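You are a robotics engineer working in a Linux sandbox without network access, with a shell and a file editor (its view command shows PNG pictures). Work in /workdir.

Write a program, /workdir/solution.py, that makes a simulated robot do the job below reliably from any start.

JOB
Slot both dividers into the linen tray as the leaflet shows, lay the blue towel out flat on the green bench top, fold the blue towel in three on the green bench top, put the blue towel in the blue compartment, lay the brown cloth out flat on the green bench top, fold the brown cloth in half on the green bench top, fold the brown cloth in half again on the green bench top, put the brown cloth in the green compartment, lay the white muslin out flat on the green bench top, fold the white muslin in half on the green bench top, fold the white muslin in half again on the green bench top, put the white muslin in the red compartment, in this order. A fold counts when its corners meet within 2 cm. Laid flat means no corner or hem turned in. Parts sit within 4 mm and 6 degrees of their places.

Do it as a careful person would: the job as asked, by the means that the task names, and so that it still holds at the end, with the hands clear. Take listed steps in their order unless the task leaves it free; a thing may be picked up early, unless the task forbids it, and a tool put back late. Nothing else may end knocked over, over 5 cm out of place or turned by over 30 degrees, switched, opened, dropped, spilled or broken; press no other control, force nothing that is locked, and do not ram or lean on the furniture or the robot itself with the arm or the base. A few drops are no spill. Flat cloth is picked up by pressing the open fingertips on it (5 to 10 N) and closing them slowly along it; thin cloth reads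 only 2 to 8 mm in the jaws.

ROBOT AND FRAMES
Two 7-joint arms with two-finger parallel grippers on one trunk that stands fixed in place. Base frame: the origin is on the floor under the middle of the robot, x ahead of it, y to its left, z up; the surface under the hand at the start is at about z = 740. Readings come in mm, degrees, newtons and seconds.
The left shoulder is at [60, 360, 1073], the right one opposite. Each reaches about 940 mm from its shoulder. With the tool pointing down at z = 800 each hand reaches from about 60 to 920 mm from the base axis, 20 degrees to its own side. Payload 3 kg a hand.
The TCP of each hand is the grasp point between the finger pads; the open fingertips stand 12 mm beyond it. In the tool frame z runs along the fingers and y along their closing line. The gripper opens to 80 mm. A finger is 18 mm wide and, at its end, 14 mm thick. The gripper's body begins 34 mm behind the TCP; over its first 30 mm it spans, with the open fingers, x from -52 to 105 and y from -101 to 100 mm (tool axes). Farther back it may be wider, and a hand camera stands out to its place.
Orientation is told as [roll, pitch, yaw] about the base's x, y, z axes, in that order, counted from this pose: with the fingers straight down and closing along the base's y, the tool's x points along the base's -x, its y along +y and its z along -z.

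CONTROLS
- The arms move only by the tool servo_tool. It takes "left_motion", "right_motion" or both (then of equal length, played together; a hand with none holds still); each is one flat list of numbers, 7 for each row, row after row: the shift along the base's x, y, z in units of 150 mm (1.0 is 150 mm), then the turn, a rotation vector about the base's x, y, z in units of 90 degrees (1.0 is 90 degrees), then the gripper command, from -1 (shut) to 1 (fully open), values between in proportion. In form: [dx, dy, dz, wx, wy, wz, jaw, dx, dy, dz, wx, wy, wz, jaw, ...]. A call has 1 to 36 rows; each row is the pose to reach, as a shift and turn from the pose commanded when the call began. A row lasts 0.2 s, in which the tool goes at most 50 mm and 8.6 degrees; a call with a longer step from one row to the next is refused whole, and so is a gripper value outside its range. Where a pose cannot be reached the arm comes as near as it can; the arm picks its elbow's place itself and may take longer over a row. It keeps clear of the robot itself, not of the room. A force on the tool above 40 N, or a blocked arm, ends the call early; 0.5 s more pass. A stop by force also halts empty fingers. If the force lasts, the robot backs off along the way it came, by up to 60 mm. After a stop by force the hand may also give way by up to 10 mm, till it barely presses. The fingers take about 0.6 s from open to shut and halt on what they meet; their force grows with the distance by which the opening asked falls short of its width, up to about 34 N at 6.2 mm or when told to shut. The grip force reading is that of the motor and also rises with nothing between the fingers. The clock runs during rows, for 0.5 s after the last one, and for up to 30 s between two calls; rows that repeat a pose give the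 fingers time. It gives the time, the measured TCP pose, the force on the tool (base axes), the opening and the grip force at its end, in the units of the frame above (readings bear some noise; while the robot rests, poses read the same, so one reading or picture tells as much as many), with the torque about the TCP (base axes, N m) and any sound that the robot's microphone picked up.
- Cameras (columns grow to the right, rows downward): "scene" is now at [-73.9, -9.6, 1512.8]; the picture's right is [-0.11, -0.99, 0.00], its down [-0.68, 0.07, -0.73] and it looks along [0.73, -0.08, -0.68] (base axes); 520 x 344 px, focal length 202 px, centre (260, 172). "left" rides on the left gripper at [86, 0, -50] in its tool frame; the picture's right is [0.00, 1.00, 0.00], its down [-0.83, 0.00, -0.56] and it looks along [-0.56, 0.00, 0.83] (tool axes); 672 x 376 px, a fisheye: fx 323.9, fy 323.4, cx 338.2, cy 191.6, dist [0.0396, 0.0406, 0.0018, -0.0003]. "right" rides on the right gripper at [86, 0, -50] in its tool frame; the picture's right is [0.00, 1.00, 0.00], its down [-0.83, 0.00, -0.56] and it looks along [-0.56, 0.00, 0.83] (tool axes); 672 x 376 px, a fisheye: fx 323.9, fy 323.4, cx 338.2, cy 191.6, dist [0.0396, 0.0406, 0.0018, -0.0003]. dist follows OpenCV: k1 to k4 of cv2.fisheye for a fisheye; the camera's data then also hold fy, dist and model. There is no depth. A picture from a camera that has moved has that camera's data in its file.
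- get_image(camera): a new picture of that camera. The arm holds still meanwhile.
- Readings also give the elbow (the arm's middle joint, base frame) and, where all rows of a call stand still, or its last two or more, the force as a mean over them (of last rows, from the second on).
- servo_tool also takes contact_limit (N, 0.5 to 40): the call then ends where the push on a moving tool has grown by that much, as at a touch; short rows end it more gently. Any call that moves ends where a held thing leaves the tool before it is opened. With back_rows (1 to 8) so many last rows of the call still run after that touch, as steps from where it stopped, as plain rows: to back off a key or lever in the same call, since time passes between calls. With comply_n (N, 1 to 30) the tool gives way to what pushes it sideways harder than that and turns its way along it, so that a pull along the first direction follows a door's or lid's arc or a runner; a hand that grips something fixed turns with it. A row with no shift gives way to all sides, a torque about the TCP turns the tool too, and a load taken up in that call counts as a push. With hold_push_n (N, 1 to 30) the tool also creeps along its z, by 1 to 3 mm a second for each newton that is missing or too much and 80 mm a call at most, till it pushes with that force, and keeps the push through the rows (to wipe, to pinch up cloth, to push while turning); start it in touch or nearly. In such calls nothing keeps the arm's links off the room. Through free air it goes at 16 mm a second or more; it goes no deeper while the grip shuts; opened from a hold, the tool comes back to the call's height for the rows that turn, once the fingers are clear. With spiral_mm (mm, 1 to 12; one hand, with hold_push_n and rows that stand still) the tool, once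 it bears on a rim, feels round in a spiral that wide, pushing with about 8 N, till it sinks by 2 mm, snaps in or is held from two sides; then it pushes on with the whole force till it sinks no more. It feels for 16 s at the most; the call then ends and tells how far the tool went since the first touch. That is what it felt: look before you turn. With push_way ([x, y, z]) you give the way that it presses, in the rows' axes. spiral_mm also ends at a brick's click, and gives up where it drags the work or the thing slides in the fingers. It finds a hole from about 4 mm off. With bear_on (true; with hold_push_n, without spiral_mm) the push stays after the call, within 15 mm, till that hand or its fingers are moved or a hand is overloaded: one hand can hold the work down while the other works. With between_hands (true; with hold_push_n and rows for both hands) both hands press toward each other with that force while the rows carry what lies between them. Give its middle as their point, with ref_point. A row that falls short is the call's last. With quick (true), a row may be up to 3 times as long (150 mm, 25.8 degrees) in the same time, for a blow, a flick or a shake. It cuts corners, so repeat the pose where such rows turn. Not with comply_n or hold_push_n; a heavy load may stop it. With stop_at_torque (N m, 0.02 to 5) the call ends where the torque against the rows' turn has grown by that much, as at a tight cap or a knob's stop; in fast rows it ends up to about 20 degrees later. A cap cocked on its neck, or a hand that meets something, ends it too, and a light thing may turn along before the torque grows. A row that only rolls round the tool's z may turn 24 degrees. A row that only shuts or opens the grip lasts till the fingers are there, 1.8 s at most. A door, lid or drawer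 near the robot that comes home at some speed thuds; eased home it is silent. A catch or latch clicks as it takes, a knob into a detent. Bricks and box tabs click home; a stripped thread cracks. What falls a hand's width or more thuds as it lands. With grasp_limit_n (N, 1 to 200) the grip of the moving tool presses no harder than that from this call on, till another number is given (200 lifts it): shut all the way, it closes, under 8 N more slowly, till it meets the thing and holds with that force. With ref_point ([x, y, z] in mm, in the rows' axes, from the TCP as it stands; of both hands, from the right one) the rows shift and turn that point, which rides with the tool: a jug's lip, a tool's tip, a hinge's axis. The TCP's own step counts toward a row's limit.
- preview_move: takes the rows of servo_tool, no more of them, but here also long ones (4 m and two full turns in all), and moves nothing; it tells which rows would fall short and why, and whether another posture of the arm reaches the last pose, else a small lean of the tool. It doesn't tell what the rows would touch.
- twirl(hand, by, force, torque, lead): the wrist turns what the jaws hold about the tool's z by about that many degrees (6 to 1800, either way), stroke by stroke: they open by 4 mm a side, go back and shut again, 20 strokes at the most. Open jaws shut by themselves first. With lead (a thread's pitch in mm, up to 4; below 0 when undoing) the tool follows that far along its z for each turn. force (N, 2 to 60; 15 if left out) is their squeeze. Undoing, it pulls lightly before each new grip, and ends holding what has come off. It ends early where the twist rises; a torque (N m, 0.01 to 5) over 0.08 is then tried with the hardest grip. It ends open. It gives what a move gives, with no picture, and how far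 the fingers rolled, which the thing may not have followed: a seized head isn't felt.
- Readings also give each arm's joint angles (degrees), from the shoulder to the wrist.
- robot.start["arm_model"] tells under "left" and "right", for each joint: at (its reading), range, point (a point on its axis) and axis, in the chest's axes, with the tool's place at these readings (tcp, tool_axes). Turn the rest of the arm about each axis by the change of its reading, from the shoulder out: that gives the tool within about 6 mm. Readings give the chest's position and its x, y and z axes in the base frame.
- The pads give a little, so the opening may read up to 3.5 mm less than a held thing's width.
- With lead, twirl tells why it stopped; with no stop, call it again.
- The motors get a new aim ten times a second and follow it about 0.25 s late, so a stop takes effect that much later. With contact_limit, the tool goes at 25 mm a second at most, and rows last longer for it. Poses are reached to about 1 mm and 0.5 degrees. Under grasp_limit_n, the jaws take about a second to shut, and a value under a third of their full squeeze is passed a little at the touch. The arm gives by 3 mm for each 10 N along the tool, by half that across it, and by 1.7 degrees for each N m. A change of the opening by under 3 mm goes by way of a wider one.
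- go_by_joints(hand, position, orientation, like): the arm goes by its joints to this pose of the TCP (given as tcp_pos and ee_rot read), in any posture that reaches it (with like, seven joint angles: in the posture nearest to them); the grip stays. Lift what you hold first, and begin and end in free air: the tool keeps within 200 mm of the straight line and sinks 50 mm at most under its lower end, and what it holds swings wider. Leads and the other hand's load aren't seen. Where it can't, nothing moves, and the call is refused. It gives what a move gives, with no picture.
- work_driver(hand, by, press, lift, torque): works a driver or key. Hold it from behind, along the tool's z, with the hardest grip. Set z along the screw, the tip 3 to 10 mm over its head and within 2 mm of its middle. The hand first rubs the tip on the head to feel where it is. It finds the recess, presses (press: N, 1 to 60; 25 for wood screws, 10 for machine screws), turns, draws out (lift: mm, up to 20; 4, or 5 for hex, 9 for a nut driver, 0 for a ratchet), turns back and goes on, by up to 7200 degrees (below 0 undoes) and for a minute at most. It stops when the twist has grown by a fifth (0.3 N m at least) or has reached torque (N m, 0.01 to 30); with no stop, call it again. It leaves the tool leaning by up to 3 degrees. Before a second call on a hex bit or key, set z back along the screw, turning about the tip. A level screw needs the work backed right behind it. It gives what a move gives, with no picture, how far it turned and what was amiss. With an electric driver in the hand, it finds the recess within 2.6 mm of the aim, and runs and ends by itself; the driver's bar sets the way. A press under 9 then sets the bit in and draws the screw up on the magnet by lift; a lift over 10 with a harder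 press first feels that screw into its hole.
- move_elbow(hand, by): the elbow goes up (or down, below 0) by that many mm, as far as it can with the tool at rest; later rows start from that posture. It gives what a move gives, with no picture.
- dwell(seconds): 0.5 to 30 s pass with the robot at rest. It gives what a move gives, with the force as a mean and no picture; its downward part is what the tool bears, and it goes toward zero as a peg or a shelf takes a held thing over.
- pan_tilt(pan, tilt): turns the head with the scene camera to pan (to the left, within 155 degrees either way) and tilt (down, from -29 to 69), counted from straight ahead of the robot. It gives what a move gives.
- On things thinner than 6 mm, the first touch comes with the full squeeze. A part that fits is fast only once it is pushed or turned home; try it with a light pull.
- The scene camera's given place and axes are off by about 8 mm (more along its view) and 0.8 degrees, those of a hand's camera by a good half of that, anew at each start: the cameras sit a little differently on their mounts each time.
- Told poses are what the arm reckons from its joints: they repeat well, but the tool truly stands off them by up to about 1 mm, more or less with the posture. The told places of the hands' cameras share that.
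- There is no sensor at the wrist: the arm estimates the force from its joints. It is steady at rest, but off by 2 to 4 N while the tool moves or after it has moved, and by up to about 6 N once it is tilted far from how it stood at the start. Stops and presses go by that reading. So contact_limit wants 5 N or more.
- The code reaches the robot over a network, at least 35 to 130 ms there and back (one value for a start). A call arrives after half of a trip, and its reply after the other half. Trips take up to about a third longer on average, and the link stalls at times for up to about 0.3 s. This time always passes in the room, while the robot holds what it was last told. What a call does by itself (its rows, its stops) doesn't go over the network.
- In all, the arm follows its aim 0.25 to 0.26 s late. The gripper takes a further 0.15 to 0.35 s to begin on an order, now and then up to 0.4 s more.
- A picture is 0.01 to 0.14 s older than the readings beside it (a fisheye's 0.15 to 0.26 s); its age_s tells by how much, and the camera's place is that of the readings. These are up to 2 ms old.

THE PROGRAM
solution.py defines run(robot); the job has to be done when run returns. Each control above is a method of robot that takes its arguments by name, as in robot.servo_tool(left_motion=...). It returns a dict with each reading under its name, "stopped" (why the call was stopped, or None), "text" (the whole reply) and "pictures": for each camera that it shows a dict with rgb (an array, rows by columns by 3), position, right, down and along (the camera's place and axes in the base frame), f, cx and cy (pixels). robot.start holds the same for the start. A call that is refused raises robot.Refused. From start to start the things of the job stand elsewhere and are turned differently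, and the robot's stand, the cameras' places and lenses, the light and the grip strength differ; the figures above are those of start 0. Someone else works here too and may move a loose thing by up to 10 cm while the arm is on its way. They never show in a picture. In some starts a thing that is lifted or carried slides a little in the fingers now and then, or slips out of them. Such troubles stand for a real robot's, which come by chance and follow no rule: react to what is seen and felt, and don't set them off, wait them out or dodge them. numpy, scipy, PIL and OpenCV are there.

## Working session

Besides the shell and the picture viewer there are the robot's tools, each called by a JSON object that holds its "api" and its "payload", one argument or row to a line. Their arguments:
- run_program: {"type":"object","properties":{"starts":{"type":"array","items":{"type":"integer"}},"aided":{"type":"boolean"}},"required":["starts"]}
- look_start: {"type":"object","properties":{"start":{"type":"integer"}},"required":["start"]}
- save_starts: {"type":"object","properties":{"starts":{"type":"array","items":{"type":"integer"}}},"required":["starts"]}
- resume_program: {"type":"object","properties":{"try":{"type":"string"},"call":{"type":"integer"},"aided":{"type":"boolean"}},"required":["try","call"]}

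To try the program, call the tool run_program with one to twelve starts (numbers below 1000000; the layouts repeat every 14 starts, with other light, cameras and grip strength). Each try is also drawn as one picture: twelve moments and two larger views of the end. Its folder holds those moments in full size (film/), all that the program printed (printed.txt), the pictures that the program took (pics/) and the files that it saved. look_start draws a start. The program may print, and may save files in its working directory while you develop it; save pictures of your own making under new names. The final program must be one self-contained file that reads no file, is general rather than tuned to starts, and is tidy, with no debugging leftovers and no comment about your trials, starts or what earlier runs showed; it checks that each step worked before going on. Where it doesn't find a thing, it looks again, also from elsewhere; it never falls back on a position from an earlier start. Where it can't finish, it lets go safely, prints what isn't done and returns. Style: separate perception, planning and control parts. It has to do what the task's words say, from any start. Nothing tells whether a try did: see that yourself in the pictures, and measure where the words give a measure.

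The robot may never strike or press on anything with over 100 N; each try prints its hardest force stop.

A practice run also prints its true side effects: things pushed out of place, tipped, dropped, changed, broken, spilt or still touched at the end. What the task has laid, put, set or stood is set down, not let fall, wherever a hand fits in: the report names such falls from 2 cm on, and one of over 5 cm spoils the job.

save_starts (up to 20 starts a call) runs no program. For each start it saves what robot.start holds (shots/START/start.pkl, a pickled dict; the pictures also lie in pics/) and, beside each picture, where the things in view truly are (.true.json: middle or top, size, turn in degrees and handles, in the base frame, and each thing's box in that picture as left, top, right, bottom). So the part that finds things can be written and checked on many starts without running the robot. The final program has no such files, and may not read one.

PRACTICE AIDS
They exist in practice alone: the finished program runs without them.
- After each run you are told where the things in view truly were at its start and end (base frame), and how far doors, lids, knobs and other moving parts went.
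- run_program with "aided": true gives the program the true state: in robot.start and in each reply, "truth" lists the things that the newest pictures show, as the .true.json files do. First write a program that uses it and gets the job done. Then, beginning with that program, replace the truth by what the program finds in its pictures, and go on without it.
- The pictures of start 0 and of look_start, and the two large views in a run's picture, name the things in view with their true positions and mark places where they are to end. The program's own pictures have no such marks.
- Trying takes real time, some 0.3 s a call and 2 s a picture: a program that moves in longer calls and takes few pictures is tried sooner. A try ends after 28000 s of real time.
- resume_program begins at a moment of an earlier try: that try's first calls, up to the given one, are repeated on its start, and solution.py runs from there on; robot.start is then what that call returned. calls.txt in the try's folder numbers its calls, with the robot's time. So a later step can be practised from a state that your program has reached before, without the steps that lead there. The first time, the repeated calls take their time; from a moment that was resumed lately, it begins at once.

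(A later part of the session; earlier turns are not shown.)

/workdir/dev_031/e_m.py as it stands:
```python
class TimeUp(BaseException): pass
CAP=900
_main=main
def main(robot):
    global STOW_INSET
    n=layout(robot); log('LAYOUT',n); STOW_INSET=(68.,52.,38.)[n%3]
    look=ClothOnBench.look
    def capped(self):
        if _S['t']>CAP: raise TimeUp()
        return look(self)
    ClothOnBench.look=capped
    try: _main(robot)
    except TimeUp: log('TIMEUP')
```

```bash
cd /workdir/dev; cat p3b_cloth.py p4a_arms.py p4b_handling.py
```

```text
def overview_poses(middle_y=0.0):
    return {hand: camera_pose((660, middle_y + 150 * SIDE[hand], 1220), 0.0, 18.0) for hand in HANDS}


def waiting_pose(hand):
    """Where a hand keeps out of the other's way."""
    return camera_pose((500, 540 * SIDE[hand], 1200), 0.0, 18.0)


def fingertip_depth(pose):
    """How far the lowest edge of the fingertips lies below the TCP."""
    lean = np.radians(np.linalg.norm(pose.lean))
    return FINGERTIP * np.cos(lean) + 9.0 * np.sin(lean)


def pinch_options(hand, xy, yaw, opening, play=0, floor=BENCH_Z):
    """(Awkwardness, pose) for the ways to set both fingertips on a spot, closing across `yaw`.

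    The closing line may be turned by `play` degrees. For far spots the hand leans across it.
    """
    options = []
    for turn in np.arange(-play, play + 1, 15.0):
        for usable in jaw_yaws(hand, xy, yaw + turn):
            ahead = heading(usable) * np.sign(heading(usable) @ (xy - SHOULDER[hand][:2]))
            upright = Pose(at_height(xy, floor + FINGERTIP), usable, opening=opening)
            pose = leant_to_reach(hand, upright, ahead, most=40.0, margin=2.0)
            if pose:
                pose = pose.at_z(floor + fingertip_depth(pose))
                if underside(pose)[:, 2].min() > floor + 6:
                    options.append((np.linalg.norm(pose.lean) / 25 + abs(turn) / 45, pose))
    return options


def best_pinch(options, liked):
    """Of such options, the pose that is least awkward and needs least turning from `liked`."""
    return min(options, key=lambda o: o[0] + abs(o[1].yaw - liked) / 900, default=(0, None))[1]


def reaching(hand, pose):
    """The pose with the lean that it needs, else moved toward the shoulder; clear of the bench."""
    pose = (leant_to_reach(hand, pose, most=45.0, margin=2.0)
            or drawn_into_reach(hand, pose.but(lean=42.0 * unit(pose.xy - SHOULDER[hand][:2]))))
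    return pose.shifted(up=max(BENCH_Z + 7 - underside(pose)[:, 2].min(), 0.0))


@dataclass(frozen=True, eq=False)
class Span:
    """Two hands with a cloth between them. `turn` is the left hand's bearing from the right."""
    middle: np.ndarray
    turn: float
    gap: float
    yaws: np.ndarray

    @classmethod
    def of(cls, poses):
        left, right = poses["left"], poses["right"]
        return cls((left.position + right.position) / 2, 90.0 + wrap(bearing(left.xy - right.xy) - 90.0),
                   dist(left.xy, right.xy), np.array([left.yaw, right.yaw]))

    def but(self, **changes):
        return replace(self, **changes)

    def at(self, x, y, height):
        return self.but(middle=np.array([x, y, BENCH_Z + height]))

    def toward(self, other, share):
        return Span(*(a + share * (b - a) for a, b in zip(vars(self).values(), vars(other).values())))

    def upright(self):
        half = np.append(heading(self.turn) * self.gap / 2, 0.0)
        return {hand: Pose(self.middle + SIDE[hand] * half, yaw, opening=0.0)
                for hand, yaw in zip(HANDS, self.yaws)}

    def poses(self):
        return {hand: reaching(hand, pose) for hand, pose in self.upright().items()}


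def corner_pinches(hand, tip, way):
    """(Awkwardness, pose) for the ways to pinch up the hem that leaves a tip one way round."""
    hem, angle = tip.edges[way], np.radians(np.clip(tip.angle, 50, 130))
    along = np.clip((18 + 20 * np.cos(angle)) / np.sin(angle), 8, 36)
    xy = tip.xy - 3.0 * tip.inward + along * hem + 20.0 * way * left_of(hem)
    return pinch_options(hand, xy, bearing(hem), 44.0, play=45)


@dataclass(frozen=True, eq=False)
class HemGrip:
    """A tip and a pinch for each hand. `side` is 1 if the cloth lies before them, else -1."""
    tips: dict
    pinches: dict
    side: float
    awkwardness: float

    @classmethod
    def plan(cls, pair, middle):
        """Plan for two tips of a cloth with this middle; None if the hands cannot take them."""
        tips = dict(zip(HANDS, sorted(pair, key=lambda tip: -tip.xy[1])))
        apart = tips["left"].xy - tips["right"].xy
        turn = bearing(apart)
        if abs(turn - 90) > 50:
            return None
        side = 1.0 if (middle - tips["right"].xy) @ left_of(apart) > 0 else -1.0
        options = []
        for hand in HANDS:
            way, chord = -side * SIDE[hand], turn - 90.0 - 90.0 * SIDE[hand]
            outward = chord + wrap(bearing(tips[hand].edges[way]) - chord)
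            options.append([(cost, pose) for cost, pose in corner_pinches(hand, tips[hand], way)
                            if abs(pose.yaw - outward) < 50])
        grips = [cls(tips, dict(zip(HANDS, (left, right))), side, a + b)
                 for (a, left), (b, right) in itertools.product(*options)]
        grips.sort(key=lambda grip: grip.awkwardness)
        return next((grip for grip in grips if clearance(grip.pinches) > 8
                     and Span.of(grip.pinches).gap > 115), None)


@dataclass(frozen=True, eq=False)
class Drag:
    """One hand's pinch at a tip, by which the cloth is hung up and drawn out sideways."""
    hand: str
    tip: Tip
    pinch: Pose

    @classmethod
    def plan(cls, tip):
        hand = "left" if tip.xy[1] > 0 else "right"
        pinch = best_pinch(corner_pinches(hand, tip, 1) + corner_pinches(hand, tip, -1), 0.0)
        return pinch and cls(hand, tip, pinch)


@dataclass(frozen=True, eq=False)
class Shove:
    """A shift of a cloth, and a turn about its middle."""
    shift: np.ndarray
    turn: float

    @classmethod
    def offering(cls, pair, outline, middle_y, fairly_open):
        """The shove that brings two tips level before the hands; for an open cloth, to its front."""
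        ends = np.array([tip.xy for tip in pair]) - outline.middle
        across = left_of(ends[1] - ends[0])
        turn = wrap(-bearing(-across * np.sign(across @ ends[0])), 360.0 if fairly_open else 180.0)
        turn = wrap(turn, 180.0) if abs(turn) > 140 else turn
        turn = turn if abs(turn) >= 20 else 0.0
        turned = Frame(np.zeros(2), turn)
        reach, front = turned.world(ends)[:, 0], turned.world(outline.rim - outline.middle)[:, 0].min()
        x = max(np.clip(715.0, 585 - reach.min(), 872 - reach.max()), (480 if fairly_open else 535) - front)
        return cls(np.array([x, middle_y]) - outline.middle, turn)

    @property
    def is_slight(self):
        return self.turn == 0 and np.linalg.norm(self.shift) < 25


def hem_chance(outline, tips, i, j, cloth):
    """How likely two tips are the ends of one hem.

    A rim that runs straight between them for a hem's length speaks for it. It speaks against it
    if they are too far apart, or if a likely corner lies between them on both sides.
    """
    chances, first, last = [tip.chance for tip in tips], tips[i], tips[j]
    between = min(max(chances[i + 1:j], default=0), max(chances[:i] + chances[j + 1:], default=0))
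    off = np.abs(np.roll(outline.rim - first.xy, -first.index, axis=0) @ left_of(unit(last.xy - first.xy)))
    stray = min(part.max() for part in np.split(off, [last.index - first.index]))
    apart = dist(first.xy, last.xy)
    misfit = min(abs(apart + 6 - side) for side in cloth.size)
    return logistic(np.log(chances[i] * chances[j]) + 1.8 * outline.area / np.prod(cloth.size) - 0.1
                    + 1.5 * np.exp(-(misfit / 14) ** 2 - (stray / 22) ** 2) - 0.25 * np.log1p(stray / 15)
                    - 2.8 * between - 0.16 * max(apart - cloth.size[0], 0.0))


def spreading_moves(outline, tips, cloth, tried, middle_y):
    """(Worth, move) for opening a cloth further, best first.

    `tried` lists where tips lie that have been taken in vain, singly or as a pair.
    """
    def freshness(chosen):
        return np.prod([0.25 if all(any(dist(tip.xy, xy) < 45 for tip in chosen) for xy in places) else 1.0
                        for places in tried])

    fairly_open = outline.area > 0.62 * np.prod(cloth.size)
    moves = [((0.05 + 0.1 * tip.chance) * freshness([tip]), Drag.plan(tip)) for tip in tips]
    for i, j in itertools.combinations(range(len(tips)), 2):
        pair = tips[i], tips[j]
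        worth = (hem_chance(outline, tips, i, j, cloth) + 0.06 * (pair[0].chance + pair[1].chance)) * freshness(pair)
        grip, shove = HemGrip.plan(pair, outline.middle), Shove.offering(pair, outline, middle_y, fairly_open)
        if grip:
            moves.append((worth * 0.96 ** grip.awkwardness * (0.93 if grip.side > 0 else 1.0), grip))
        if dist(pair[0].xy, pair[1].xy) > 160 and not shove.is_slight:
            moves.append((worth * (0.76 - abs(shove.turn) / 2000), shove))
    return sorted((move for move in moves if move[1] is not None), key=lambda move: -move[0])


def level_span(xy, height, gap):
    """A span along y whose fingers close across it, with the cameras on the outer sides."""
    return Span(at_height(xy, BENCH_Z + height), 90.0, gap, np.array([-90.0, 90.0]))


def levelling_path(pinches, middle_y):
    """From the pinches to a level span just above the bench; gives the steps and that span."""
    start = Span.of(pinches)
    level = level_span(np.clip(start.middle[:2], (590, middle_y - 25), (770, middle_y + 60)), 48,
                       max(start.gap - 12, 135.0))
    clear = {hand: pose.shifted(up=25).but(opening=0.0) for hand, pose in pinches.items()}
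    raised = start.at(*start.middle[:2], 48)
    return [clear] + [raised.toward(level, share).poses() for share in np.linspace(0.2, 1, 5)], level


def laying_path(ends, way, drop, run_up, pitch=0.0):
    """From where a cloth hangs free, brush its lower hem on the bench, and draw it out to `ends`.

    The hands come down last, leaning ahead by `pitch`, so that the leading hem is not dragged under.
    """
    marks = [(drop + run_up + 15, drop + 47, 0.0)]
    marks += [((drop + run_up) * share, 12 + max((drop - 12) * share ** 0.9, 42), min(1.5 - 1.5 * share, 1) * pitch)
              for share in np.linspace(1, 0, 7)]
    return [{hand: reaching(hand, end.shifted(-behind * way).at_z(BENCH_Z + height).but(lean=lean * way))
             for hand, end in ends.items()} for behind, height, lean in marks + [(0.0, 30.0, pitch)]]


# ----------------------------------------------------------------------------------------------
# Control
# ----------------------------------------------------------------------------------------------

# Paces, as the most mm and degrees in one row
FAST, BRISK, STEADY, GENTLE = (90.0, 16.0), (46.0, 8.0), (35.0, 8.0), (24.0, 8.0)
SLOW, CREEP, FEED = (12.0, 5.4), (3.0, 1.2), (1.4, 1.0)
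ROWS_PER_CALL = 36


class Setback(Exception):
    """A try at a step went wrong; the step may be tried again."""


class GiveUp(Exception):
    """A step cannot be done."""


class Arms:
    """Moves the hands, and keeps their poses and readings."""

    def __init__(self, robot):
        self.robot = robot
        self.pose = {hand: Pose(np.zeros(3), 70.0, opening=min(robot.start[f"{hand}_grip_width"],
                                                               FULLY_OPEN)) for hand in HANDS}
        self._read(robot.start, self.pose)

    def _read(self, reply, asked):
        self.readings = reply
        for hand, pose in {**self.pose, **asked}.items():
            turn = Rotation.from_euler("xyz", reply[f"{hand}_ee_rot"], degrees=True).as_matrix()
            self.pose[hand] = Pose.from_axes(reply[f"{hand}_tcp_pos"], turn @ FINGERS_DOWN,
                                             pose.yaw, pose.opening)

    def width(self, hand):
        return self.readings[f"{hand}_grip_width"]

    def squeeze(self, hand):
        return self.readings[f"{hand}_finger_force"]

    def _rows(self, paths, pace, settle):
        """The paths cut into rows: an array of rows by hands by pose vectors."""
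        last, rows = np.array([self.pose[hand].vector for hand in paths]), []
        for poses in zip(*paths.values()):
            goal = np.array([pose.vector for pose in poses])
            last[:, 6] = goal[:, 6]
            change = goal - last
            shift = np.linalg.norm(change[:, :3], axis=1).max()
            turn = np.linalg.norm(change[:, 3:6], axis=1).max() * 1.02
            count = max(int(np.ceil(max(shift / pace[0], turn / pace[1]))), 1)
            rows += [last + change * (i + 1) / count for i in range(count)]
            last = goal
        return np.array(rows + [last] * settle)

    def _motion(self, hand, vectors):
        start, numbers = self.pose[hand], []
        for pose in map(Pose.from_vector, vectors):
            turn = Rotation.from_matrix(pose.axes @ start.axes.T).as_rotvec(degrees=True)
            numbers += [*(pose.position - start.position) / 150, *turn / 90,
                        np.clip(2 * pose.opening / FULLY_OPEN - 1, -1, 1)]
        return [float(n) for n in numbers]

    def follow(self, paths, pace=BRISK, settle=0, **options):
        """Lead hands through their lists of poses together. Gives why they stopped, or None."""
        rows = self._rows(paths, pace, settle)
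        if pace is FAST:
            options["quick"] = True
        while len(rows):
            turned = np.abs(rows[:, :, 3] - [self.pose[hand].yaw for hand in paths]).max(axis=1)
            count = min([ROWS_PER_CALL, len(rows), *np.flatnonzero(turned > 160)[:1] + 1])
            part, rows = rows[:count], rows[count:]
            motions = {f"{hand}_motion": self._motion(hand, part[:, i]) for i, hand in enumerate(paths)}
            try:
                reply = self.robot.servo_tool(**motions, **options)
            except self.robot.Refused as refusal:
                return f"a move was refused: {refusal}"
            self._read(reply, {hand: Pose.from_vector(part[-1, i]) for i, hand in enumerate(paths)})
            if reply["stopped"]:
                return reply["stopped"]
            if len(rows) and any(dist(self.pose[hand].vector[:6], part[-1, i, :6]) > 15
                                 for i, hand in enumerate(paths)):
                return "a hand fell short on its way"
        return None

    def go(self, paths, pace=BRISK, settle=0):
        """Like follow, for moves that should meet nothing and arrive."""
        stopped = self.follow(paths, pace, settle)
        if stopped:
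            raise Setback(stopped)
        for hand, path in paths.items():
            if dist(self.pose[hand].position, path[-1].position) > 12:
                raise Setback(f"the {hand} hand fell short")

    def can_follow(self, paths):
        rows = self._rows(paths, (400.0, 60.0), 0)[:ROWS_PER_CALL]
        motions = {f"{hand}_motion": self._motion(hand, rows[:, i]) for i, hand in enumerate(paths)}
        text = self.robot.preview_move(**motions)["text"]
        if "fall short" in text: log("preview", text[:200].replace("\n", " "))  # DEV
        return "fall short" not in text

    def set_openings(self, openings):
        """Work the fingers where the hands stand; `openings` gives each hand's successive widths."""
        return self.follow({hand: [self.pose[hand].but(opening=w) for w in widths]
                            for hand, widths in openings.items()})

    def shut(self, hands):
        """Shut the fingers hard. Where they stall, easing off a little frees them."""
        self.set_openings({hand: [0.0] for hand in hands})
        for _ in range(2):
            weak = [hand for hand in hands if self.squeeze(hand) < 19 and self.width(hand) > 0.5]
            if weak:
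                self.set_openings({hand: [self.width(hand) + 1.5, 0.0] for hand in weak})

    def travel(self, goals, height=BENCH_Z + 150):
        """Take empty hands to their goals, going no lower than `height` between them."""
        self.go(together(route(dict(self.pose), {**self.pose, **goals}, height)), FAST, settle=2)

    def let_go(self):
        """Open the hands where they are and raise them."""
        low = {hand: pose for hand, pose in self.pose.items() if pose.position[2] < BENCH_Z + 140}
        self.follow({hand: [pose.shifted(up=3).but(opening=max(pose.opening, 40.0))] * 2
                     for hand, pose in self.pose.items()})
        if low:
            self.follow({hand: [self.pose[hand].at_z(BENCH_Z + 150)] for hand in low})

    def withdraw(self):
        """Let go, and take both hands clear of the bench."""
        self.let_go()
        goals = {hand: waiting_pose(hand) for hand in HANDS}
        self.follow(together(route(dict(self.pose), goals, BENCH_Z + 150)), FAST)


class Eyes:
    """Takes the hand cameras' pictures."""

    def __init__(self, robot, arms):
        self.robot, self.arms = robot, arms
        self.cameras = {hand: Camera() for hand in HANDS}

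    def view(self, hand):
        picture = self.robot.get_image(camera=hand)["pictures"][hand]
        return View(picture, self.cameras[hand], self.arms.width(hand))

    def views_from(self, poses):
        self.arms.travel({hand: drawn_into_reach(hand, pose) for hand, pose in poses.items()})
        return {hand: self.view(hand) for hand in poses}


class Handling:
    """The hands' moves on cloth."""

    def __init__(self, arms):
        self.arms = arms

    def hover(self, poses):
        """Bring hands over their poses, and any other hand out of the way."""
        self.arms.travel({hand: poses[hand].shifted(up=65) if hand in poses else waiting_pose(hand)
                          for hand in HANDS}, BENCH_Z + 130)

    def press(self, poses, force, clear=5.0):
        """From above, set the fingertips on the cloth."""
        arms = self.arms
        arms.follow({hand: [pose.shifted(up=clear)] for hand, pose in poses.items()}, GENTLE)
        arms.follow({hand: [arms.pose[hand]] for hand in poses}, settle=round(clear / 2), hold_push_n=force,
                    push_way=[0, 0, -1])

    def shove(self, paths, clear):
        """Slide a cloth under the fingertips."""
        arms, starts = self.arms, {hand: path[0] for hand, path in paths.items()}
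        self.hover(starts)
        self.press(starts, 6.0, clear)
        arms.follow({hand: [pose.at_z(arms.pose[hand].position[2]) for pose in path[1:]]
                     for hand, path in paths.items()}, SLOW, settle=1, hold_push_n=6.0, push_way=[0, 0, -1])
        arms.go({hand: [drawn_into_reach(hand, arms.pose[hand].shifted(up=60))] for hand in paths})

    def pinch(self, poses, middle, clear=6.0):
        """Pinch the cloth up; a hand that catches nothing tries again, nearer the cloth's middle."""
        arms, empty = self.arms, dict(poses)
        self.hover(poses)
        for _ in range(3):
            self.press(empty, 7.0, clear)
            arms.shut(list(empty))
            log("pinch", {h: (arms.width(h), arms.pose[h].position, round(g.yaw), round(np.linalg.norm(g.lean))) for h, g in empty.items()})  # DEV
            empty = {hand: pose.shifted(10 * unit(middle - pose.xy)).but(opening=min(pose.opening + 14, 76))
                     for hand, pose in empty.items() if arms.width(hand) < 0.8}
            if not empty:
                return
            arms.go({hand: [arms.pose[hand].shifted(up=25), pose.shifted(up=30)]
                     for hand, pose in empty.items()}, GENTLE, settle=2)
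        raise Setback("the fingers did not catch it")

    def try_pinch(self, hand, pose, clear):
        """Pinch once, coming down slowly from that high. Gives whether the hand caught something."""
        arms = self.arms
        self.hover({hand: pose.shifted(up=clear)})
        self.press({hand: pose}, 6.0, clear)
        arms.shut([hand])
        caught = 0.8 < arms.width(hand) < 22
        if not caught:
            self.release([hand], pose.opening)
        return caught

    def release(self, hands, opening, away=(0.0, 0.0)):
        """Open the fingers, clear of the bench, and raise them."""
        arms = self.arms
        lowest = {hand: BENCH_Z + fingertip_depth(arms.pose[hand]) + 4 for hand in hands}
        arms.follow({hand: [arms.pose[hand].at_z(max(arms.pose[hand].position[2], z)).but(opening=opening)]
                     for hand, z in lowest.items()})
        arms.go({hand: [drawn_into_reach(hand, arms.pose[hand].shifted(away, up=up)) for up in (16, 70)]
                 for hand in hands}, GENTLE)

    def stretch(self, span, most):
        """Part the hands till the cloth between them is taut. Gives the gap to carry it at."""
        self.arms.follow(together([span.but(gap=most).poses()]), SLOW, contact_limit=6)
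        return Span.of(self.arms.pose).gap - 6

    def smooth(self, hand, start, end):
        """Stroke along just above the cloth, and press on it at the stroke's end."""
        arms = self.arms
        self.hover({hand: start})
        arms.go({hand: [start.shifted(up=5)]}, GENTLE)
        self.press({hand: end}, 7.0)
        arms.go({hand: [arms.pose[hand].shifted(up=60)]})

    def clamp(self, paths, thinnest):
        """Take a hem at the bench's edge between the fingers. Gives whether all hands hold enough."""
        arms = self.arms
        starts = {hand: start for hand, (start, _) in paths.items()}
        above = {hand: start.shifted((-12.0, 20.0 * SIDE[hand]), up=90) for hand, start in starts.items()}
        arms.travel({hand: above.get(hand, waiting_pose(hand)) for hand in HANDS})
        arms.go({hand: [start.shifted((-3.0, 0.0), up=14), start] for hand, start in starts.items()}, GENTLE, 1)
        arms.follow({hand: [start.but(opening=0.0)] for hand, start in starts.items()}, settle=1, grasp_limit_n=10)
        arms.follow({hand: [end] for hand, (_, end) in paths.items()}, FEED)
        arms.follow({hand: [arms.pose[hand]] for hand in paths}, grasp_limit_n=200)
        arms.shut(list(paths))
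        peek(arms, paths, "clamp")  # DEV
        if all(thinnest < arms.width(hand) < 16 for hand in paths):
            return True
        arms.set_openings({hand: [30.0] for hand in paths})
        arms.go({hand: [start.shifted((-25.0, 0.0), up=25), above[hand]] for hand, start in starts.items()})
        return False
```

```bash
cd /workdir; timeout 500 python3 dev/smoke.py 2>&1 | tail -20; cat dev/e_m.py; cat dev/e_dev.py; cat dev/harness.py; cat dev/build.sh
```

```text
  aside (700, 0) [899. 351.]
  aside (850, -100) [945. 371.]
  aside (620, 120) [899. 351.]
  aside (880, 300) [880. 300.]
100 white muslin ok 140
  aside (700, 0) [664. 351.]
  aside (850, -100) [710. 371.]
  aside (620, 120) [664. 351.]
  aside (880, 300) [880. 300.]
-50 blue towel ok 139
-50 brown cloth ok 143
  aside (700, 0) [899. 201.]
  aside (850, -100) [945. 221.]
  aside (620, 120) [899. 201.]
  aside (880, 150) [899. 201.]
-50 white muslin ok 143
  aside (700, 0) [664. 201.]
  aside (850, -100) [710. 221.]
  aside (620, 120) [664. 201.]
  aside (880, 150) [664. 201.]
class TimeUp(BaseException): pass
CAP=1050
_main=main
def main(robot):
    if 'truth' not in robot.start: return _main(robot)
    n=layout(robot); log('LAYOUT',n)
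    look=ClothOnBench.look
    def capped(self):
        if _S['t']>CAP: raise TimeUp()
        return look(self)
    ClothOnBench.look=capped
    drun=DividerWork.run
    def soft(self):
        try: persist(self.try_once,3,self.arms.let_go)
        except (Setback,GiveUp) as e: log('DIVIDER FAILED',e); self.arms.let_go()
    DividerWork.run=soft
    try: _main(robot)
    except TimeUp: log('TIMEUP')
LAYOUT=[(500.5,125.8),(649.6,164.5),(479.3,75.6),(406.3,58.1),(554.2,154.3),(605.7,121.4),(549.4,37.2),(477.4,80.9),(623.3,107.9),(582.6,138.3),(481.6,61.6),(532.2,137.7),(480.0,70.7),(406.4,56.1)]
def layout(robot): return int(np.argmin([dist(robot.start['left_tcp_pos'][:2],q) for q in LAYOUT]))
X,Y=np.eye(2)
def scene(p,name,tag=''):
    p.eyes.robot.get_image(camera='scene'); log(tag,truth(name))
def feasible(p,paths):
    a=p.arms; rows=a._rows(paths,(400,60),0)
    r=a.robot.preview_move(**{h+'_motion':a._motion(h,rows[:,i]) for i,h in enumerate(paths)})
    ok='fall short' not in r['text']
    if not ok: log('preview',r['text'][:240].replace('\n',' '))
    return ok
def label(cloth,tip):
    K=truth(cloth.name,'own_corners')
    if K is None: return None
    d=np.linalg.norm(K[:,:2]-tip.xy,axis=1); i=int(np.argmin(d))
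    return i if d[i]<14 and K[i][2]<765 else None
def cams(p,name,tag,hands=HANDS):
    for h in hands: p.eyes.view(h)
    scene(p,name,tag)
PEEK=False
def peek(arms,hands,tag):
    log(tag,{h:(arms.width(h),arms.squeeze(h),arms.pose[h].position,np.array(arms.readings[h+'_ft_force'])) for h in hands})
    if PEEK: arms.robot.get_image(camera=list(hands)[-1])
def foldgap(cloth):
    K=truth(cloth.name,'own_corners')
    return None if K is None else [round(dist(K[i],K[j])) for i,j in ((0,1),(2,3),(1,2),(3,0),(0,2),(1,3))]
import builtins, time as _time, traceback
_log = open('log.txt', 'w'); _T = {}; _S = dict(n=0, t=0.0, w=_time.time())
np.set_printoptions(precision=1, suppress=True, linewidth=220)
def log(*a):
    builtins.print(f"[{_S['n']:3d} {_S['t']:5.0f}s w{_time.time()-_S['w']:5.0f}]", *a, file=_log); _log.flush()
def truth(name, key=None):
    t = _T.get(name)
    if t is None: return None
    if key: return np.array(t[key])
    if 'own_corners' in t: return (np.array(t['own_corners']).astype(int).tolist(), t.get('lies_open'), t.get('top_z'))
    return {k: t[k] for k in ('centre', 'yaw', 'tilt') if k in t}
class Spy:
    def __init__(s, r): s._r = r; s.start = r.start; s.Refused = r.Refused; s._t(r.start)
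    def _t(s, r):
        tr = r.get('truth')
        if tr is not None:
            for t in (tr['things'] if isinstance(tr, dict) else tr): _T[t['name']] = t
    def __getattr__(s, name):
        f = getattr(s._r, name)
        def g(**k):
            try: r = f(**k)
            except s.Refused as e:
                log('REFUSED', name, e); raise
            _S['n'] += 1; s._t(r)
            if name == 'get_image':
                if _T: builtins.print(_S['n'], k['camera'], __import__('json').dumps({n: t for n, t in _T.items() if 'own_corners' in t or 'divider' in n}), file=_tl); _tl.flush()
            elif 't' in r:
                _S['t'] = r['t']
                hs = [h for h in HANDS if h + '_motion' in k]
                builtins.print(f"   . {_S['n']:3d} {r['t']:6.1f}", name if name != 'servo_tool' else len(k[hs[0] + '_motion']) // 7, {a: b for a, b in k.items() if 'motion' not in a} or '',
                    *[f"{h[0]}{np.array(r[h+'_tcp_pos'])}{np.array(r[h+'_ee_rot']).round()} F{np.array(r[h+'_ft_force']).round()} w{r[h+'_grip_width']} g{r[h+'_finger_force']:.0f}" for h in hs], ('STOP ' + r['stopped'][:110]) if r['stopped'] else '', file=_log); _log.flush()
            return r
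        return g
_tl = open('truth.txt', 'w')
def run(robot):
    try: main(Spy(robot))
    except Exception:
        log(traceback.format_exc()); builtins.print(traceback.format_exc()[-600:])
    log('END')
#!/bin/bash
# build.sh EXPERIMENT.py  -> development build;  build.sh final -> clean file
cd /workdir/dev
if [ "$1" = final ]; then cat p[0-9]*.py | grep -v '# DEV$' > ../solution.py
else (cat p[0-9]*.py | sed 's/^def run(robot)/def main(robot)/'; cat harness.py; cat "$@" </dev/null) > ../solution.py; fi
python3 -m py_compile ../solution.py && wc -l ../solution.py
```

```bash
cd /workdir/dev; cat p5a_job.py p2a_view.py p2b_tray.py
```

```text
# ----------------------------------------------------------------------------------------------
# The job
# ----------------------------------------------------------------------------------------------

class Workplace:
    """The robot, and where the bench and the tray stand."""

    def __init__(self, robot):
        self.arms = Arms(robot)
        self.eyes = Eyes(robot, self.arms)
        self.tray = self.bench = self.clear_spot = None

    def survey(self):
        """Find the bench and the tray, and learn how the cameras sit on the hands."""
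        for x, aside, tilt in ((600, 0, 20), (520, 120, 28), (600, -120, 20)):
            first = self.eyes.views_from({"left": camera_pose((x, 200 + aside, 1200), 0, tilt),
                                          "right": camera_pose((x, -400 - aside, 1200), 0, tilt)})
            for hand, view in first.items():
                self.eyes.cameras[hand].learn_cast(view)
            tray, bench = spot_tray(first["right"]), spot_bench(first["left"])
            if tray and bench:
                break
        else:
            raise GiveUp("the tray or the bench is not to be seen")
        views = list(first.values())
        for poses in survey_poses(tray, bench):
            views += self.eyes.views_from(poses).values()
        self.tray, self.bench, error = calibrate(views, list(self.eyes.cameras.values()), tray, bench)
        log("survey", self.tray, self.bench, error, [c.mount for c in self.eyes.cameras.values()])  # DEV
        __import__("pickle").dump((self.tray.__dict__, self.bench.__dict__, {h: c.__dict__ for h, c in self.eyes.cameras.items()}), open("cal.pkl", "wb"))  # DEV
        if error > 1.0:
            raise Setback("the views of the tray do not agree")
        self.arms.travel({"left": waiting_pose("left")})

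    def view_from(self, pose):
        return self.eyes.views_from({"right": pose})["right"]

    def look_at_tray(self, pose):
        """Bring the tray's frame up to date, and give the view."""
        view = self.view_from(pose)
        tray = fit_frame(self.tray, lambda frame, search: match_tray(view, frame, search), 60)
        if tray is None:
            wide = self.view_from(camera_pose(at_height(self.tray.origin, BENCH_Z + 430), 180.0, 5.0))
            self.tray = find_tray(wide) or self.tray
            view = self.view_from(pose)
            tray = fit_frame(self.tray, lambda frame, search: match_tray(view, frame, search), 30)
        self.tray = tray or self.tray
        log("tray", self.tray, truth("linen tray"))  # DEV
        return view

    def look_into_tray(self, local):
        """Like look_at_tray, from above a place in the tray's frame."""
        return self.look_at_tray(camera_pose(at_height(self.tray.world(local), BENCH_Z + 330), -90.0, 3.0))


def persist(step, tries, recover):
    """Run a step till it meets no setback; the last try's setback is passed on."""
    for _ in range(tries - 1):
        try:
            return step()
        except Setback as setback:
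            log("SETBACK", setback)  # DEV
            recover()
    return step()


class DividerWork:
    """Takes one divider from the bench and slots it into the tray."""

    def __init__(self, place, divider):
        self.place, self.arms, self.divider = place, place.arms, divider
        self.handled, self.heights = False, itertools.cycle((240, 275))

    def run(self):
        persist(self.try_once, 6, self.arms.let_go)

    def is_seated(self):
        place = self.place
        return sits_in_slots(place.look_at_tray(pose_beside(place.tray)), self.divider, place.tray)

    def try_once(self):
        place, divider = self.place, self.divider
        if self.handled and self.is_seated():
            return
        rough = self.search()
        place.look_at_tray(pose_above(place.tray.world(divider.place), 240, divider))
        view = place.view_from(pose_above(rough.origin, next(self.heights), divider))
        frame = find_divider(view, divider, place.tray, place.bench)
        log("fine", frame, truth(self.divider.name))  # DEV
        if frame is None:
            raise Setback(f"the {divider.name} is no longer where it was")
        place.clear_spot = place.clear_spot or frame
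        self.handled = True
        self.insert(frame, self.take(frame))
        if not self.is_seated():
            raise Setback(f"the {divider.name} does not sit in its slots")
        log("SEATED", truth(divider.name))  # DEV

    def search(self):
        place = self.place
        for local in ((30 + self.divider.turn, 300), (100, 500), (-50, 330), (100, 700)):
            view = place.view_from(pose_above(place.tray.world(local), 380, self.divider))
            rough = spot_divider([view], self.divider, place.tray, place.bench)
            log("rough", rough)  # DEV
            if rough:
                return rough
        raise Setback(f"the {self.divider.name} is not to be seen standing on the bench")

    def take(self, frame):
        grasp = divider_grasp(self.divider, frame)
        if grasp is None:
            raise GiveUp(f"the {self.divider.name} is out of reach")
        above = grasp.but(position=grasp.position - 50 * grasp.axes[:, 2])
        self.arms.travel({"right": above}, BENCH_Z + 100)
        if self.arms.follow({"right": [grasp]}, GENTLE, settle=1, contact_limit=15):
            raise Setback(f"the fingers came down on something beside the {self.divider.name}")
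        self.arms.shut(["right"])
        if not 6 < self.arms.width("right") < 13:
            raise Setback(f"the fingers missed the {self.divider.name}")
        return grasp.but(opening=0.0)

    def insert(self, frame, grasp):
        arms, tray = self.arms, self.place.tray
        seat = divider_seat(self.divider, frame, grasp, tray)
        over, *entering = insertion_path(self.divider, seat, tray)
        lifted = grasp.but(position=grasp.position - 20 * grasp.axes[:, 2]).at_z(over.position[2])
        arms.go({"right": [lifted, over]}, settle=1)
        arms.follow({"right": entering}, CREEP, settle=1, contact_limit=14)
        log("entered", arms.pose["right"].position - entering[-1].position)  # DEV
        arms.follow({"right": [entering[-1].at_z(seat.position[2] - 8)]}, SLOW, contact_limit=8)
        log("sunk", arms.pose["right"].position - seat.position)  # DEV
        if arms.pose["right"].position[2] > seat.position[2] + 9:
            self.put_back(over.position[2] + 10, grasp.position[2])
            raise Setback(f"the {self.divider.name} did not find its slots")
        arms.set_openings({"right": [36.0]})
        arms.go({"right": [arms.pose["right"].shifted(up=60)]})

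    def put_back(self, clear, standing):
        """Stand the divider where the long one stood; pressing it down also levels it."""
        arms, spot = self.arms, self.place.clear_spot
        yaw = jaw_yaw("right", spot.origin, spot.yaw, arms.pose["right"].yaw)
        back = drawn_into_reach("right", Pose(at_height(spot.origin, standing), yaw, opening=0.0))
        arms.go({"right": [arms.pose["right"].at_z(clear), back.at_z(clear), back.shifted(up=28)]})
        arms.follow({"right": [back.shifted(up=-6)]}, SLOW, contact_limit=18)


# ----------------------------------------------------------------------------------------------
# Perception
# ----------------------------------------------------------------------------------------------

# Colours as log(red/green), log(blue/green), counted from the green of the bench top.
TINT = {"bench": (0.0, 0.0), "wood": (0.40, -0.34), "red patch": (0.92, -0.05),
        "green patch": (-0.26, -0.28), "blue patch": (-0.21, 0.45),
        "blue": (-0.17, 0.41), "brown": (0.43, -0.33), "white": (0.17, 0.04)}


class Camera:
    """What has been learnt of a camera: the errors of its told pose, and its colour cast.

    `mount` holds a shift and a turn in the camera's axes, then the arm's tilt about x and y.
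    """
    MOUNT_SPREAD = (4.0, 4.0, 4.0, 0.45, 0.45, 0.45, 0.3, 0.3)

    def __init__(self):
        self.mount = np.zeros(8)
        self.bench_chroma = np.zeros(2)

    def learn_cast(self, view):
        self.bench_chroma = np.zeros(2)
        rgb, shown = view.sample(Grid(550, 1000, -450, 450, 4.0).points(BENCH_Z))
        tints, commonest = view.tint(rgb[shown]), np.array([-0.19, -0.10])
        for radius in (0.2, 0.12, 0.08, 0.06):
            near = np.linalg.norm(tints - commonest, axis=1) < radius
            if near.sum() > 50:
                commonest = np.median(tints[near], axis=0)
        self.bench_chroma = commonest


class View:
    """One picture, and the mapping between it and the room."""

    def __init__(self, picture, camera, opening=None):
        self.picture, self.camera = picture, camera
        self.told_axes = Rotation.from_matrix(
            np.array([picture[k] for k in ("right", "down", "along")], float).T).as_matrix()
        self.rgb = np.asarray(picture["rgb"], np.float32)
        self.free = self._outside_fingers(opening)

    @property
    def position(self):
        return self.picture["position"] + self.told_axes @ self.camera.mount[:3]

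    def _pixels(self, in_camera):
        p = self.picture
        radius = np.maximum(np.hypot(in_camera[..., 0], in_camera[..., 1]), 1e-9)
        angle = np.minimum(np.arctan2(radius, in_camera[..., 2]), 1.5)
        if p.get("model") == "fisheye":
            bent = angle * np.polyval(list(p["dist"])[::-1] + [1.0], angle ** 2)
        else:
            bent = np.tan(angle)
        focal = np.array([p["f"], p.get("fy", p["f"])])
        return in_camera[..., :2] * (bent / radius)[..., None] * focal + [p["cx"], p["cy"]]

    def project(self, points):
        mount = self.camera.mount
        axes = rotation([*mount[6:], 0.0]) @ self.told_axes @ rotation(mount[3:6])
        return self._pixels((points - self.position) @ axes) - 0.5

    def slid_to(self, points, z):
        """Where the lines of sight through these points cross a height."""
        rays = points - self.position
        return self.position + rays * (z - self.position[2]) / rays[..., 2:]

    def _outside_fingers(self, opening):
        free = np.ones(self.rgb.shape[:2], np.uint8)
        if opening is not None:
            camera_axes = np.array([[0, 1, 0], [-0.83, 0, -0.56], [-0.56, 0, 0.83]]).T
            for side in (-1, 1):
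                box = [(x, side * (opening / 2 + y), z) for x in (-16, 16)
                       for y, z in ((-8, 16), (22, 16), (42, -36), (-8, -36))]
                outline = self._pixels((np.array(box) - CAMERA_IN_TOOL) @ camera_axes)
                cv2.fillConvexPoly(free, cv2.convexHull(outline.astype(np.int32)), 0)
        free[[0, -1], :] = free[:, [0, -1]] = 0
        return free

    def sample(self, points):
        """Colours at a 2-D array of points in the room, and which of them the picture shows."""
        x, y = np.moveaxis(self.project(points).astype(np.float32), -1, 0)
        return (cv2.remap(self.rgb, x, y, cv2.INTER_LINEAR),
                cv2.remap(self.free, x, y, cv2.INTER_NEAREST) > 0)

    def tint(self, rgb):
        """Colour ratios, which are much the same in light and in shade."""
        log = np.log(rgb + 4.0)
        return log[..., ::2] - log[..., 1:2] - self.camera.bench_chroma

    def mismatch(self, rgb, name):
        """How far colours are from a named one. Overexposure makes it paler."""
        fullness = np.where(rgb.max(axis=-1, keepdims=True) > 248, 0.7, 1.0)
        return np.linalg.norm(self.tint(rgb) - fullness * TINT[name], axis=-1)

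    def coloured(self, points, name, tolerance):
        rgb, shown = self.sample(points)
        return shown & (self.mismatch(cv2.blur(rgb, (3, 3)), name) < tolerance)


class Grid:
    """A level raster: rows run along x, columns along y."""

    def __init__(self, x0, x1, y0, y1, step):
        self.first, self.step = np.array([x0, y0], float), step
        self.xy = np.stack(np.meshgrid(np.arange(x0, x1, step), np.arange(y0, y1, step),
                                       indexing="ij"), axis=-1).astype(float)

    @classmethod
    def around(cls, xy, half, step):
        return cls(xy[0] - half, xy[0] + half, xy[1] - half, xy[1] + half, step)

    def points(self, z):
        return at_height(self.xy, z)

    def at(self, raster, xy):
        cell = np.moveaxis((np.asarray(xy) - self.first) / self.step, -1, 0)
        return ndimage.map_coordinates(raster.astype(np.float32), cell, order=1)


def blobs(mask, least=1):
    """The connected parts of a mask, largest first."""
    count, labels, stats, _ = cv2.connectedComponentsWithStats(mask.astype(np.uint8))
    order = 1 + np.argsort(-stats[1:count, cv2.CC_STAT_AREA])
    return [labels == i for i in order if stats[i, cv2.CC_STAT_AREA] >= least]


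def opened(mask, size):
    disc = cv2.getStructuringElement(cv2.MORPH_ELLIPSE, (size, size))
    return cv2.morphologyEx(mask.astype(np.uint8), cv2.MORPH_OPEN, disc) > 0


def closed(mask, size):
    return ~opened(~mask, size)


def find_edges(view, points, outward, inside, outside, search):
    """Look along `outward` from each point for the step between two colours.

    Gives which points have such a step, and the pixels of those steps.
    """
    pixel = np.median(np.linalg.norm(points - view.position, axis=1)) / view.picture["f"]
    offsets = np.arange(-search - 3 * pixel, search + 3 * pixel, pixel / 4)
    lines = points[:, None] + offsets[:, None] * outward[:, None]
    rgb, shown = view.sample(lines)
    change = np.subtract(TINT[outside], TINT[inside])
    share = (view.tint(rgb) - TINT[inside]) @ change / (change @ change)
    slope = ndimage.gaussian_filter1d(np.clip(share, -0.2, 1.2), 4, axis=1, order=1)
    rows = np.arange(len(points))
    peak = 10 + np.argmax(slope[:, 10:-10], axis=1)
    before, after = rgb[rows, peak - 10], rgb[rows, peak + 10]
    found = (shown[rows, peak - 10] & shown[rows, peak + 10]
             & (view.mismatch(before, inside) < 0.22) & (view.mismatch(after, outside) < 0.35))
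    across = rgb[rows[:, None], peak[:, None] + np.arange(-10, 11)] - before[:, None]
    step = after - before
    mixed = np.einsum("nkc,nc->nk", across, step) / (np.sum(step ** 2, axis=1)[:, None] + 1e-6)
    where = offsets[peak] + (0.5 - mixed).sum(axis=1) * pixel / 4
    found &= np.abs(where - offsets[peak]) < 1.5 * pixel
    return found, view.project(points + where[:, None] * outward)[found]


def along_edges(edges, spacing):
    """Points on (start, end) edges with their normals, which point to the edge's right."""
    points, normals = [], []
    for start, end in np.asarray(edges, float):
        count = max(int(dist(start, end) / spacing), 2)
        points += list(start + np.linspace(0.06, 0.94, count)[:, None] * (end - start))
        normals += [-left_of(unit(end - start))] * count
    return np.array(points), np.array(normals)


def box_edges(x0, x1, y0, y1):
    corners = [(x0, y0), (x1, y0), (x1, y1), (x0, y1)]
    return list(zip(corners, corners[1:] + corners[:1]))


class EdgeMatch:
    """Points of a model's edges, paired with the edges that one view shows."""

    def __init__(self, view, frame, z, local, normals, inside, outside, search):
        self.view, self.z, self.local, self.pixels, self.normals = view, z, local[:0], None, None
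        if len(local) == 0:
            return
        points = at_height(frame.world(local), z)
        outward = at_height(frame.world(normals) - frame.origin, 0.0)
        found, self.pixels = find_edges(view, points, outward, inside, outside, search)
        tangent = view.project(points + np.cross(UP, outward)) - view.project(points)
        tangent = tangent[found] / np.linalg.norm(tangent[found], axis=1, keepdims=True)
        self.local, self.normals = local[found], tangent[:, ::-1] * [1, -1]

    def errors(self, frame):
        if len(self.local) == 0:
            return np.zeros(0)
        pixels = self.view.project(at_height(frame.world(self.local), self.z))
        return np.sum((pixels - self.pixels) * self.normals, axis=1)


def robust_fit(errors, start, scale):
    return least_squares(errors, start, loss="cauchy", f_scale=scale, max_nfev=25).x


# The tray's frame: x runs from the red compartment to the green one, the blue one lies at -y.
PATCHES = {"red patch": (-PATCH_FAR, -PATCH_NEAR, PATCH_NEAR, PATCH_FAR),
           "green patch": (PATCH_NEAR, PATCH_FAR, PATCH_NEAR, PATCH_FAR),
           "blue patch": (-PATCH_FAR, PATCH_FAR, -PATCH_FAR, -PATCH_NEAR)}


def spot_tray(view):
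    """The tray's rough frame from two neighbouring floor patches, or None."""
    grid = Grid(400, 1200, -1000, 700, 4.0)
    points = grid.points(TRAY_FLOOR_Z)
    middles = {}
    for name, (x0, x1, y0, y1) in PATCHES.items():
        least = 0.4 * (x1 - x0) * (y1 - y0) / grid.step ** 2
        parts = blobs(opened(view.coloured(points, name, 0.2), 3), least)
        middles[name] = [grid.xy[part].mean(axis=0) for part in parts]
    for other, direction in (("green patch", 0.0), ("blue patch", -63.4)):
        apart = COMPARTMENT_MIDDLE * (2.0 if other == "green patch" else np.sqrt(5.0))
        for red, middle in itertools.product(middles["red patch"], middles[other]):
            if abs(dist(red, middle) - apart) < 30:
                turned = Frame(red, bearing(middle - red) - direction)
                return Frame(turned.world([COMPARTMENT_MIDDLE, -COMPARTMENT_MIDDLE]), turned.yaw)
    return None


def match_tray(view, tray, search):
    eye = tray.local(view.position)
    wall_share = (TRAY_RIM_Z - TRAY_FLOOR_Z) / (view.position[2] - TRAY_FLOOR_Z)
    matches = []
    for name, box in PATCHES.items():
        local, normals = along_edges(box_edges(*box), 9.0)
        beyond = local + 2.0 * normals
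        clear = np.abs(beyond + wall_share * (eye - beyond)).max(axis=1) < TRAY_INNER_HALF
        matches.append(EdgeMatch(view, tray, TRAY_FLOOR_Z, local[clear], normals[clear],
                                 name, "wood", search))
    return matches


def floor_in_sight(view, grid, tray):
    """For each floor patch and for the bench round the tray, where no wall hides it from a view."""
    points = grid.points(TRAY_FLOOR_Z)
    ends = tray.local(np.array([view.slid_to(points, z) for z in (BENCH_Z, TRAY_FLOOR_Z + DIVIDER_HEIGHT)]))
    floors = {name: np.all((ends > (x0, y0)) & (ends < (x1, y1)), axis=(0, -1))
              for name, (x0, x1, y0, y1) in PATCHES.items()}
    floors["bench"] = np.all(np.abs(ends) > TRAY_HALF + 4, axis=0).any(axis=-1)
    shown = view.sample(points)[1]
    return {name: floor & shown for name, floor in floors.items()}


def on_green_top(bench, xy):
    ahead, left = np.moveaxis(bench.local(xy), -1, 0)
    return (ahead > 4) & (left < -4) & (left > 4 - BENCH_WIDTH)


def spot_bench(view):
    """The frame at the near left corner of the green top, x pointing away; or None."""
    grid = Grid(350, 950, -500, 900, 3.0)
    parts = blobs(opened(view.coloured(grid.points(BENCH_Z), "bench", 0.085), 3), 4000)
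    if not parts:
        return None
    green = grid.xy[parts[0]]

    def corner(yaw):
        turned = Frame(np.zeros(2), yaw)
        local = turned.local(green)
        near, left = np.percentile(local[:, 0], 0.2), np.percentile(local[:, 1], 99.9)
        return np.sum(local[:, 0] < near + 15), Frame(turned.world([near, left]), yaw)

    return max(map(corner, np.arange(-20, 20.1, 0.5)), key=lambda c: c[0])[1]


def match_bench(view, bench, search):
    local, normals = along_edges([((0, 0), (0, -1100)), ((550, 0), (0, 0))], 12.0)
    near = np.linalg.norm(bench.world(local) - view.position[:2], axis=1) < 550
    return [EdgeMatch(view, bench, BENCH_Z, local[near], normals[near], "bench", "wood", search)]


def calibrate(views, cameras, tray, bench):
    """Fit the cameras' mounts, the tray and the bench to the edges in many views.

    The mounts are written into `cameras`. Also gives the median error in pixels.
    """
    mount_spread = np.tile(Camera.MOUNT_SPREAD, len(cameras))

    def unpack(p):
        for camera, mount in zip(cameras, np.split(p[6:], len(cameras))):
            camera.mount = mount
        return Frame(p[0:2], p[2]), Frame(p[3:5], p[5])

    def errors(p):
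        tray, bench = unpack(p)
        return np.concatenate([m.errors(tray) for m in on_tray]
                              + [m.errors(bench) for m in on_bench] + [0.3 * p[6:] / mount_spread])

    p = np.concatenate([tray.origin, [tray.yaw], bench.origin, [bench.yaw]]
                       + [camera.mount for camera in cameras])
    for search in (20.0, 8.0, 3.0):
        tray, bench = unpack(p)
        on_tray = [m for view in views for m in match_tray(view, tray, search)]
        on_bench = [m for view in views for m in match_bench(view, bench, search)]
        p = robust_fit(errors, p, search / 8)
    return (*unpack(p), float(np.median(np.abs(errors(p)))))


def fit_frame(frame, match, least):
    """Refine a frame by the edges that `match(frame, search)` finds; None if too few agree."""
    for search in (14.0, 14.0, 6.0, 2.5):
        matches, start = match(frame, search), np.append(frame.origin, frame.yaw)

        def errors(p):
            return np.concatenate([m.errors(Frame(p[:2], p[2])) for m in matches]
                                  + [0.2 * (p - start)])

        p = robust_fit(errors, start, search / 6)
        frame = Frame(p[:2], p[2])
    return frame if np.sum(np.abs(errors(p)) < 1.2) >= least else None


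def find_tray(view):
    rough = spot_tray(view)
    return rough and fit_frame(rough, lambda frame, search: match_tray(view, frame, search), 60)


def spot_divider(views, divider, tray, bench):
    """The rough frame of a divider that stands on the bench, x along it; or None."""
    grid = Grid(500, 1100, -900, 600, 3.0)
    points = grid.points(BENCH_Z + DIVIDER_HEIGHT / 2)
    wood = on_green_top(bench, grid.xy)
    seen = np.zeros_like(wood)
    for view in views:
        shown = view.sample(points)[1]
        for z in (BENCH_Z, TRAY_RIM_Z):
            shown &= np.abs(tray.local(view.slid_to(points, z))).max(axis=-1) > TRAY_HALF + 4
        wood &= view.coloured(points, "wood", 0.25) | ~shown
        seen |= shown
    wood &= seen
    half, best = divider.length / 2, (0.6, None)
    offsets = Grid.around((0, 0), 3 * (half // 3 + 14) + 1.5, 3.0).xy + 1.5
    for yaw in np.arange(-90, 90, 2.0):
        along, across = np.abs(np.moveaxis(Frame(np.zeros(2), yaw).local(offsets), -1, 0))
        core = (along < half) & (across < 3.5)
        flanks = (along < half) & (np.abs(across - 27) < 4)
        ends = (np.abs(along - half - 26) < 10) & (across < 5)
        kernel = core / core.sum() - flanks / flanks.sum() - ends / ends.sum()
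        score = cv2.filter2D(wood.astype(np.float32), -1, kernel, borderType=cv2.BORDER_CONSTANT)
        if score.max() > best[0]:
            best = score.max(), Frame(grid.xy[score > score.max() - 0.005].mean(axis=0), yaw)
    return best[1]


def match_divider(view, divider, frame, search):
    """Match the outline of a standing divider: of each face the lower edge if it is in sight."""
    half, thin = divider.length / 2, DIVIDER_THICKNESS / 2
    eye, matches = frame.local(view.position), []
    for edge in box_edges(-half, half, -thin, thin):
        is_end = dist(*edge) <= DIVIDER_THICKNESS
        local, normals = along_edges([edge], 1.0 if is_end else 6.0)
        keep = np.abs(local[:, 1]) < 3 if is_end else np.abs(local[:, 0]) > 16
        z = BENCH_Z if (eye - local[0]) @ normals[0] > 0 else BENCH_Z + DIVIDER_HEIGHT
        matches.append(EdgeMatch(view, frame, z, local[keep], normals[keep], "wood", "bench", search))
    return matches


def find_divider(view, divider, tray, bench):
    """The exact frame of a standing divider, from a view from above it; or None."""
    rough = spot_divider([view], divider, tray, bench)
    frame = rough and fit_frame(rough, lambda f, search: match_divider(view, divider, f, search),
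                                divider.length / 8)
    if frame and any(len(end.local) >= 3 for end in match_divider(view, divider, frame, 2.5)[1::2]):
        return frame
    return None


def sits_in_slots(view, divider, tray):
    """Whether the divider's top stands where it should, seen from the red compartment's side.

    Both of its halves must hide the floor patch behind them, and no more of it than they should.
    """
    frame = Frame(tray.world(divider.place), tray.yaw + divider.turn)
    along = np.outer((-1, 1), np.linspace(0.15, 0.33, 12) * divider.length)

    def patch_seen(across):
        local = np.stack([along, np.full_like(along, across)], axis=-1)
        rgb, shown = view.sample(at_height(frame.world(local), TRAY_FLOOR_Z + DIVIDER_HEIGHT))
        return np.mean(shown & (view.mismatch(rgb, "green patch" if divider.turn else "blue patch") < 0.25), axis=1)

    return patch_seen(0.0).max() < 0.3 and patch_seen(-DIVIDER_THICKNESS - 1).min() > 0.5
```

```bash
cd /workdir; sed -i 's/^CAP=1050/CAP=1200/' dev/e_m.py; dev/build.sh e_dev.py e_m.py
```

```text
2400 ../solution.py
```

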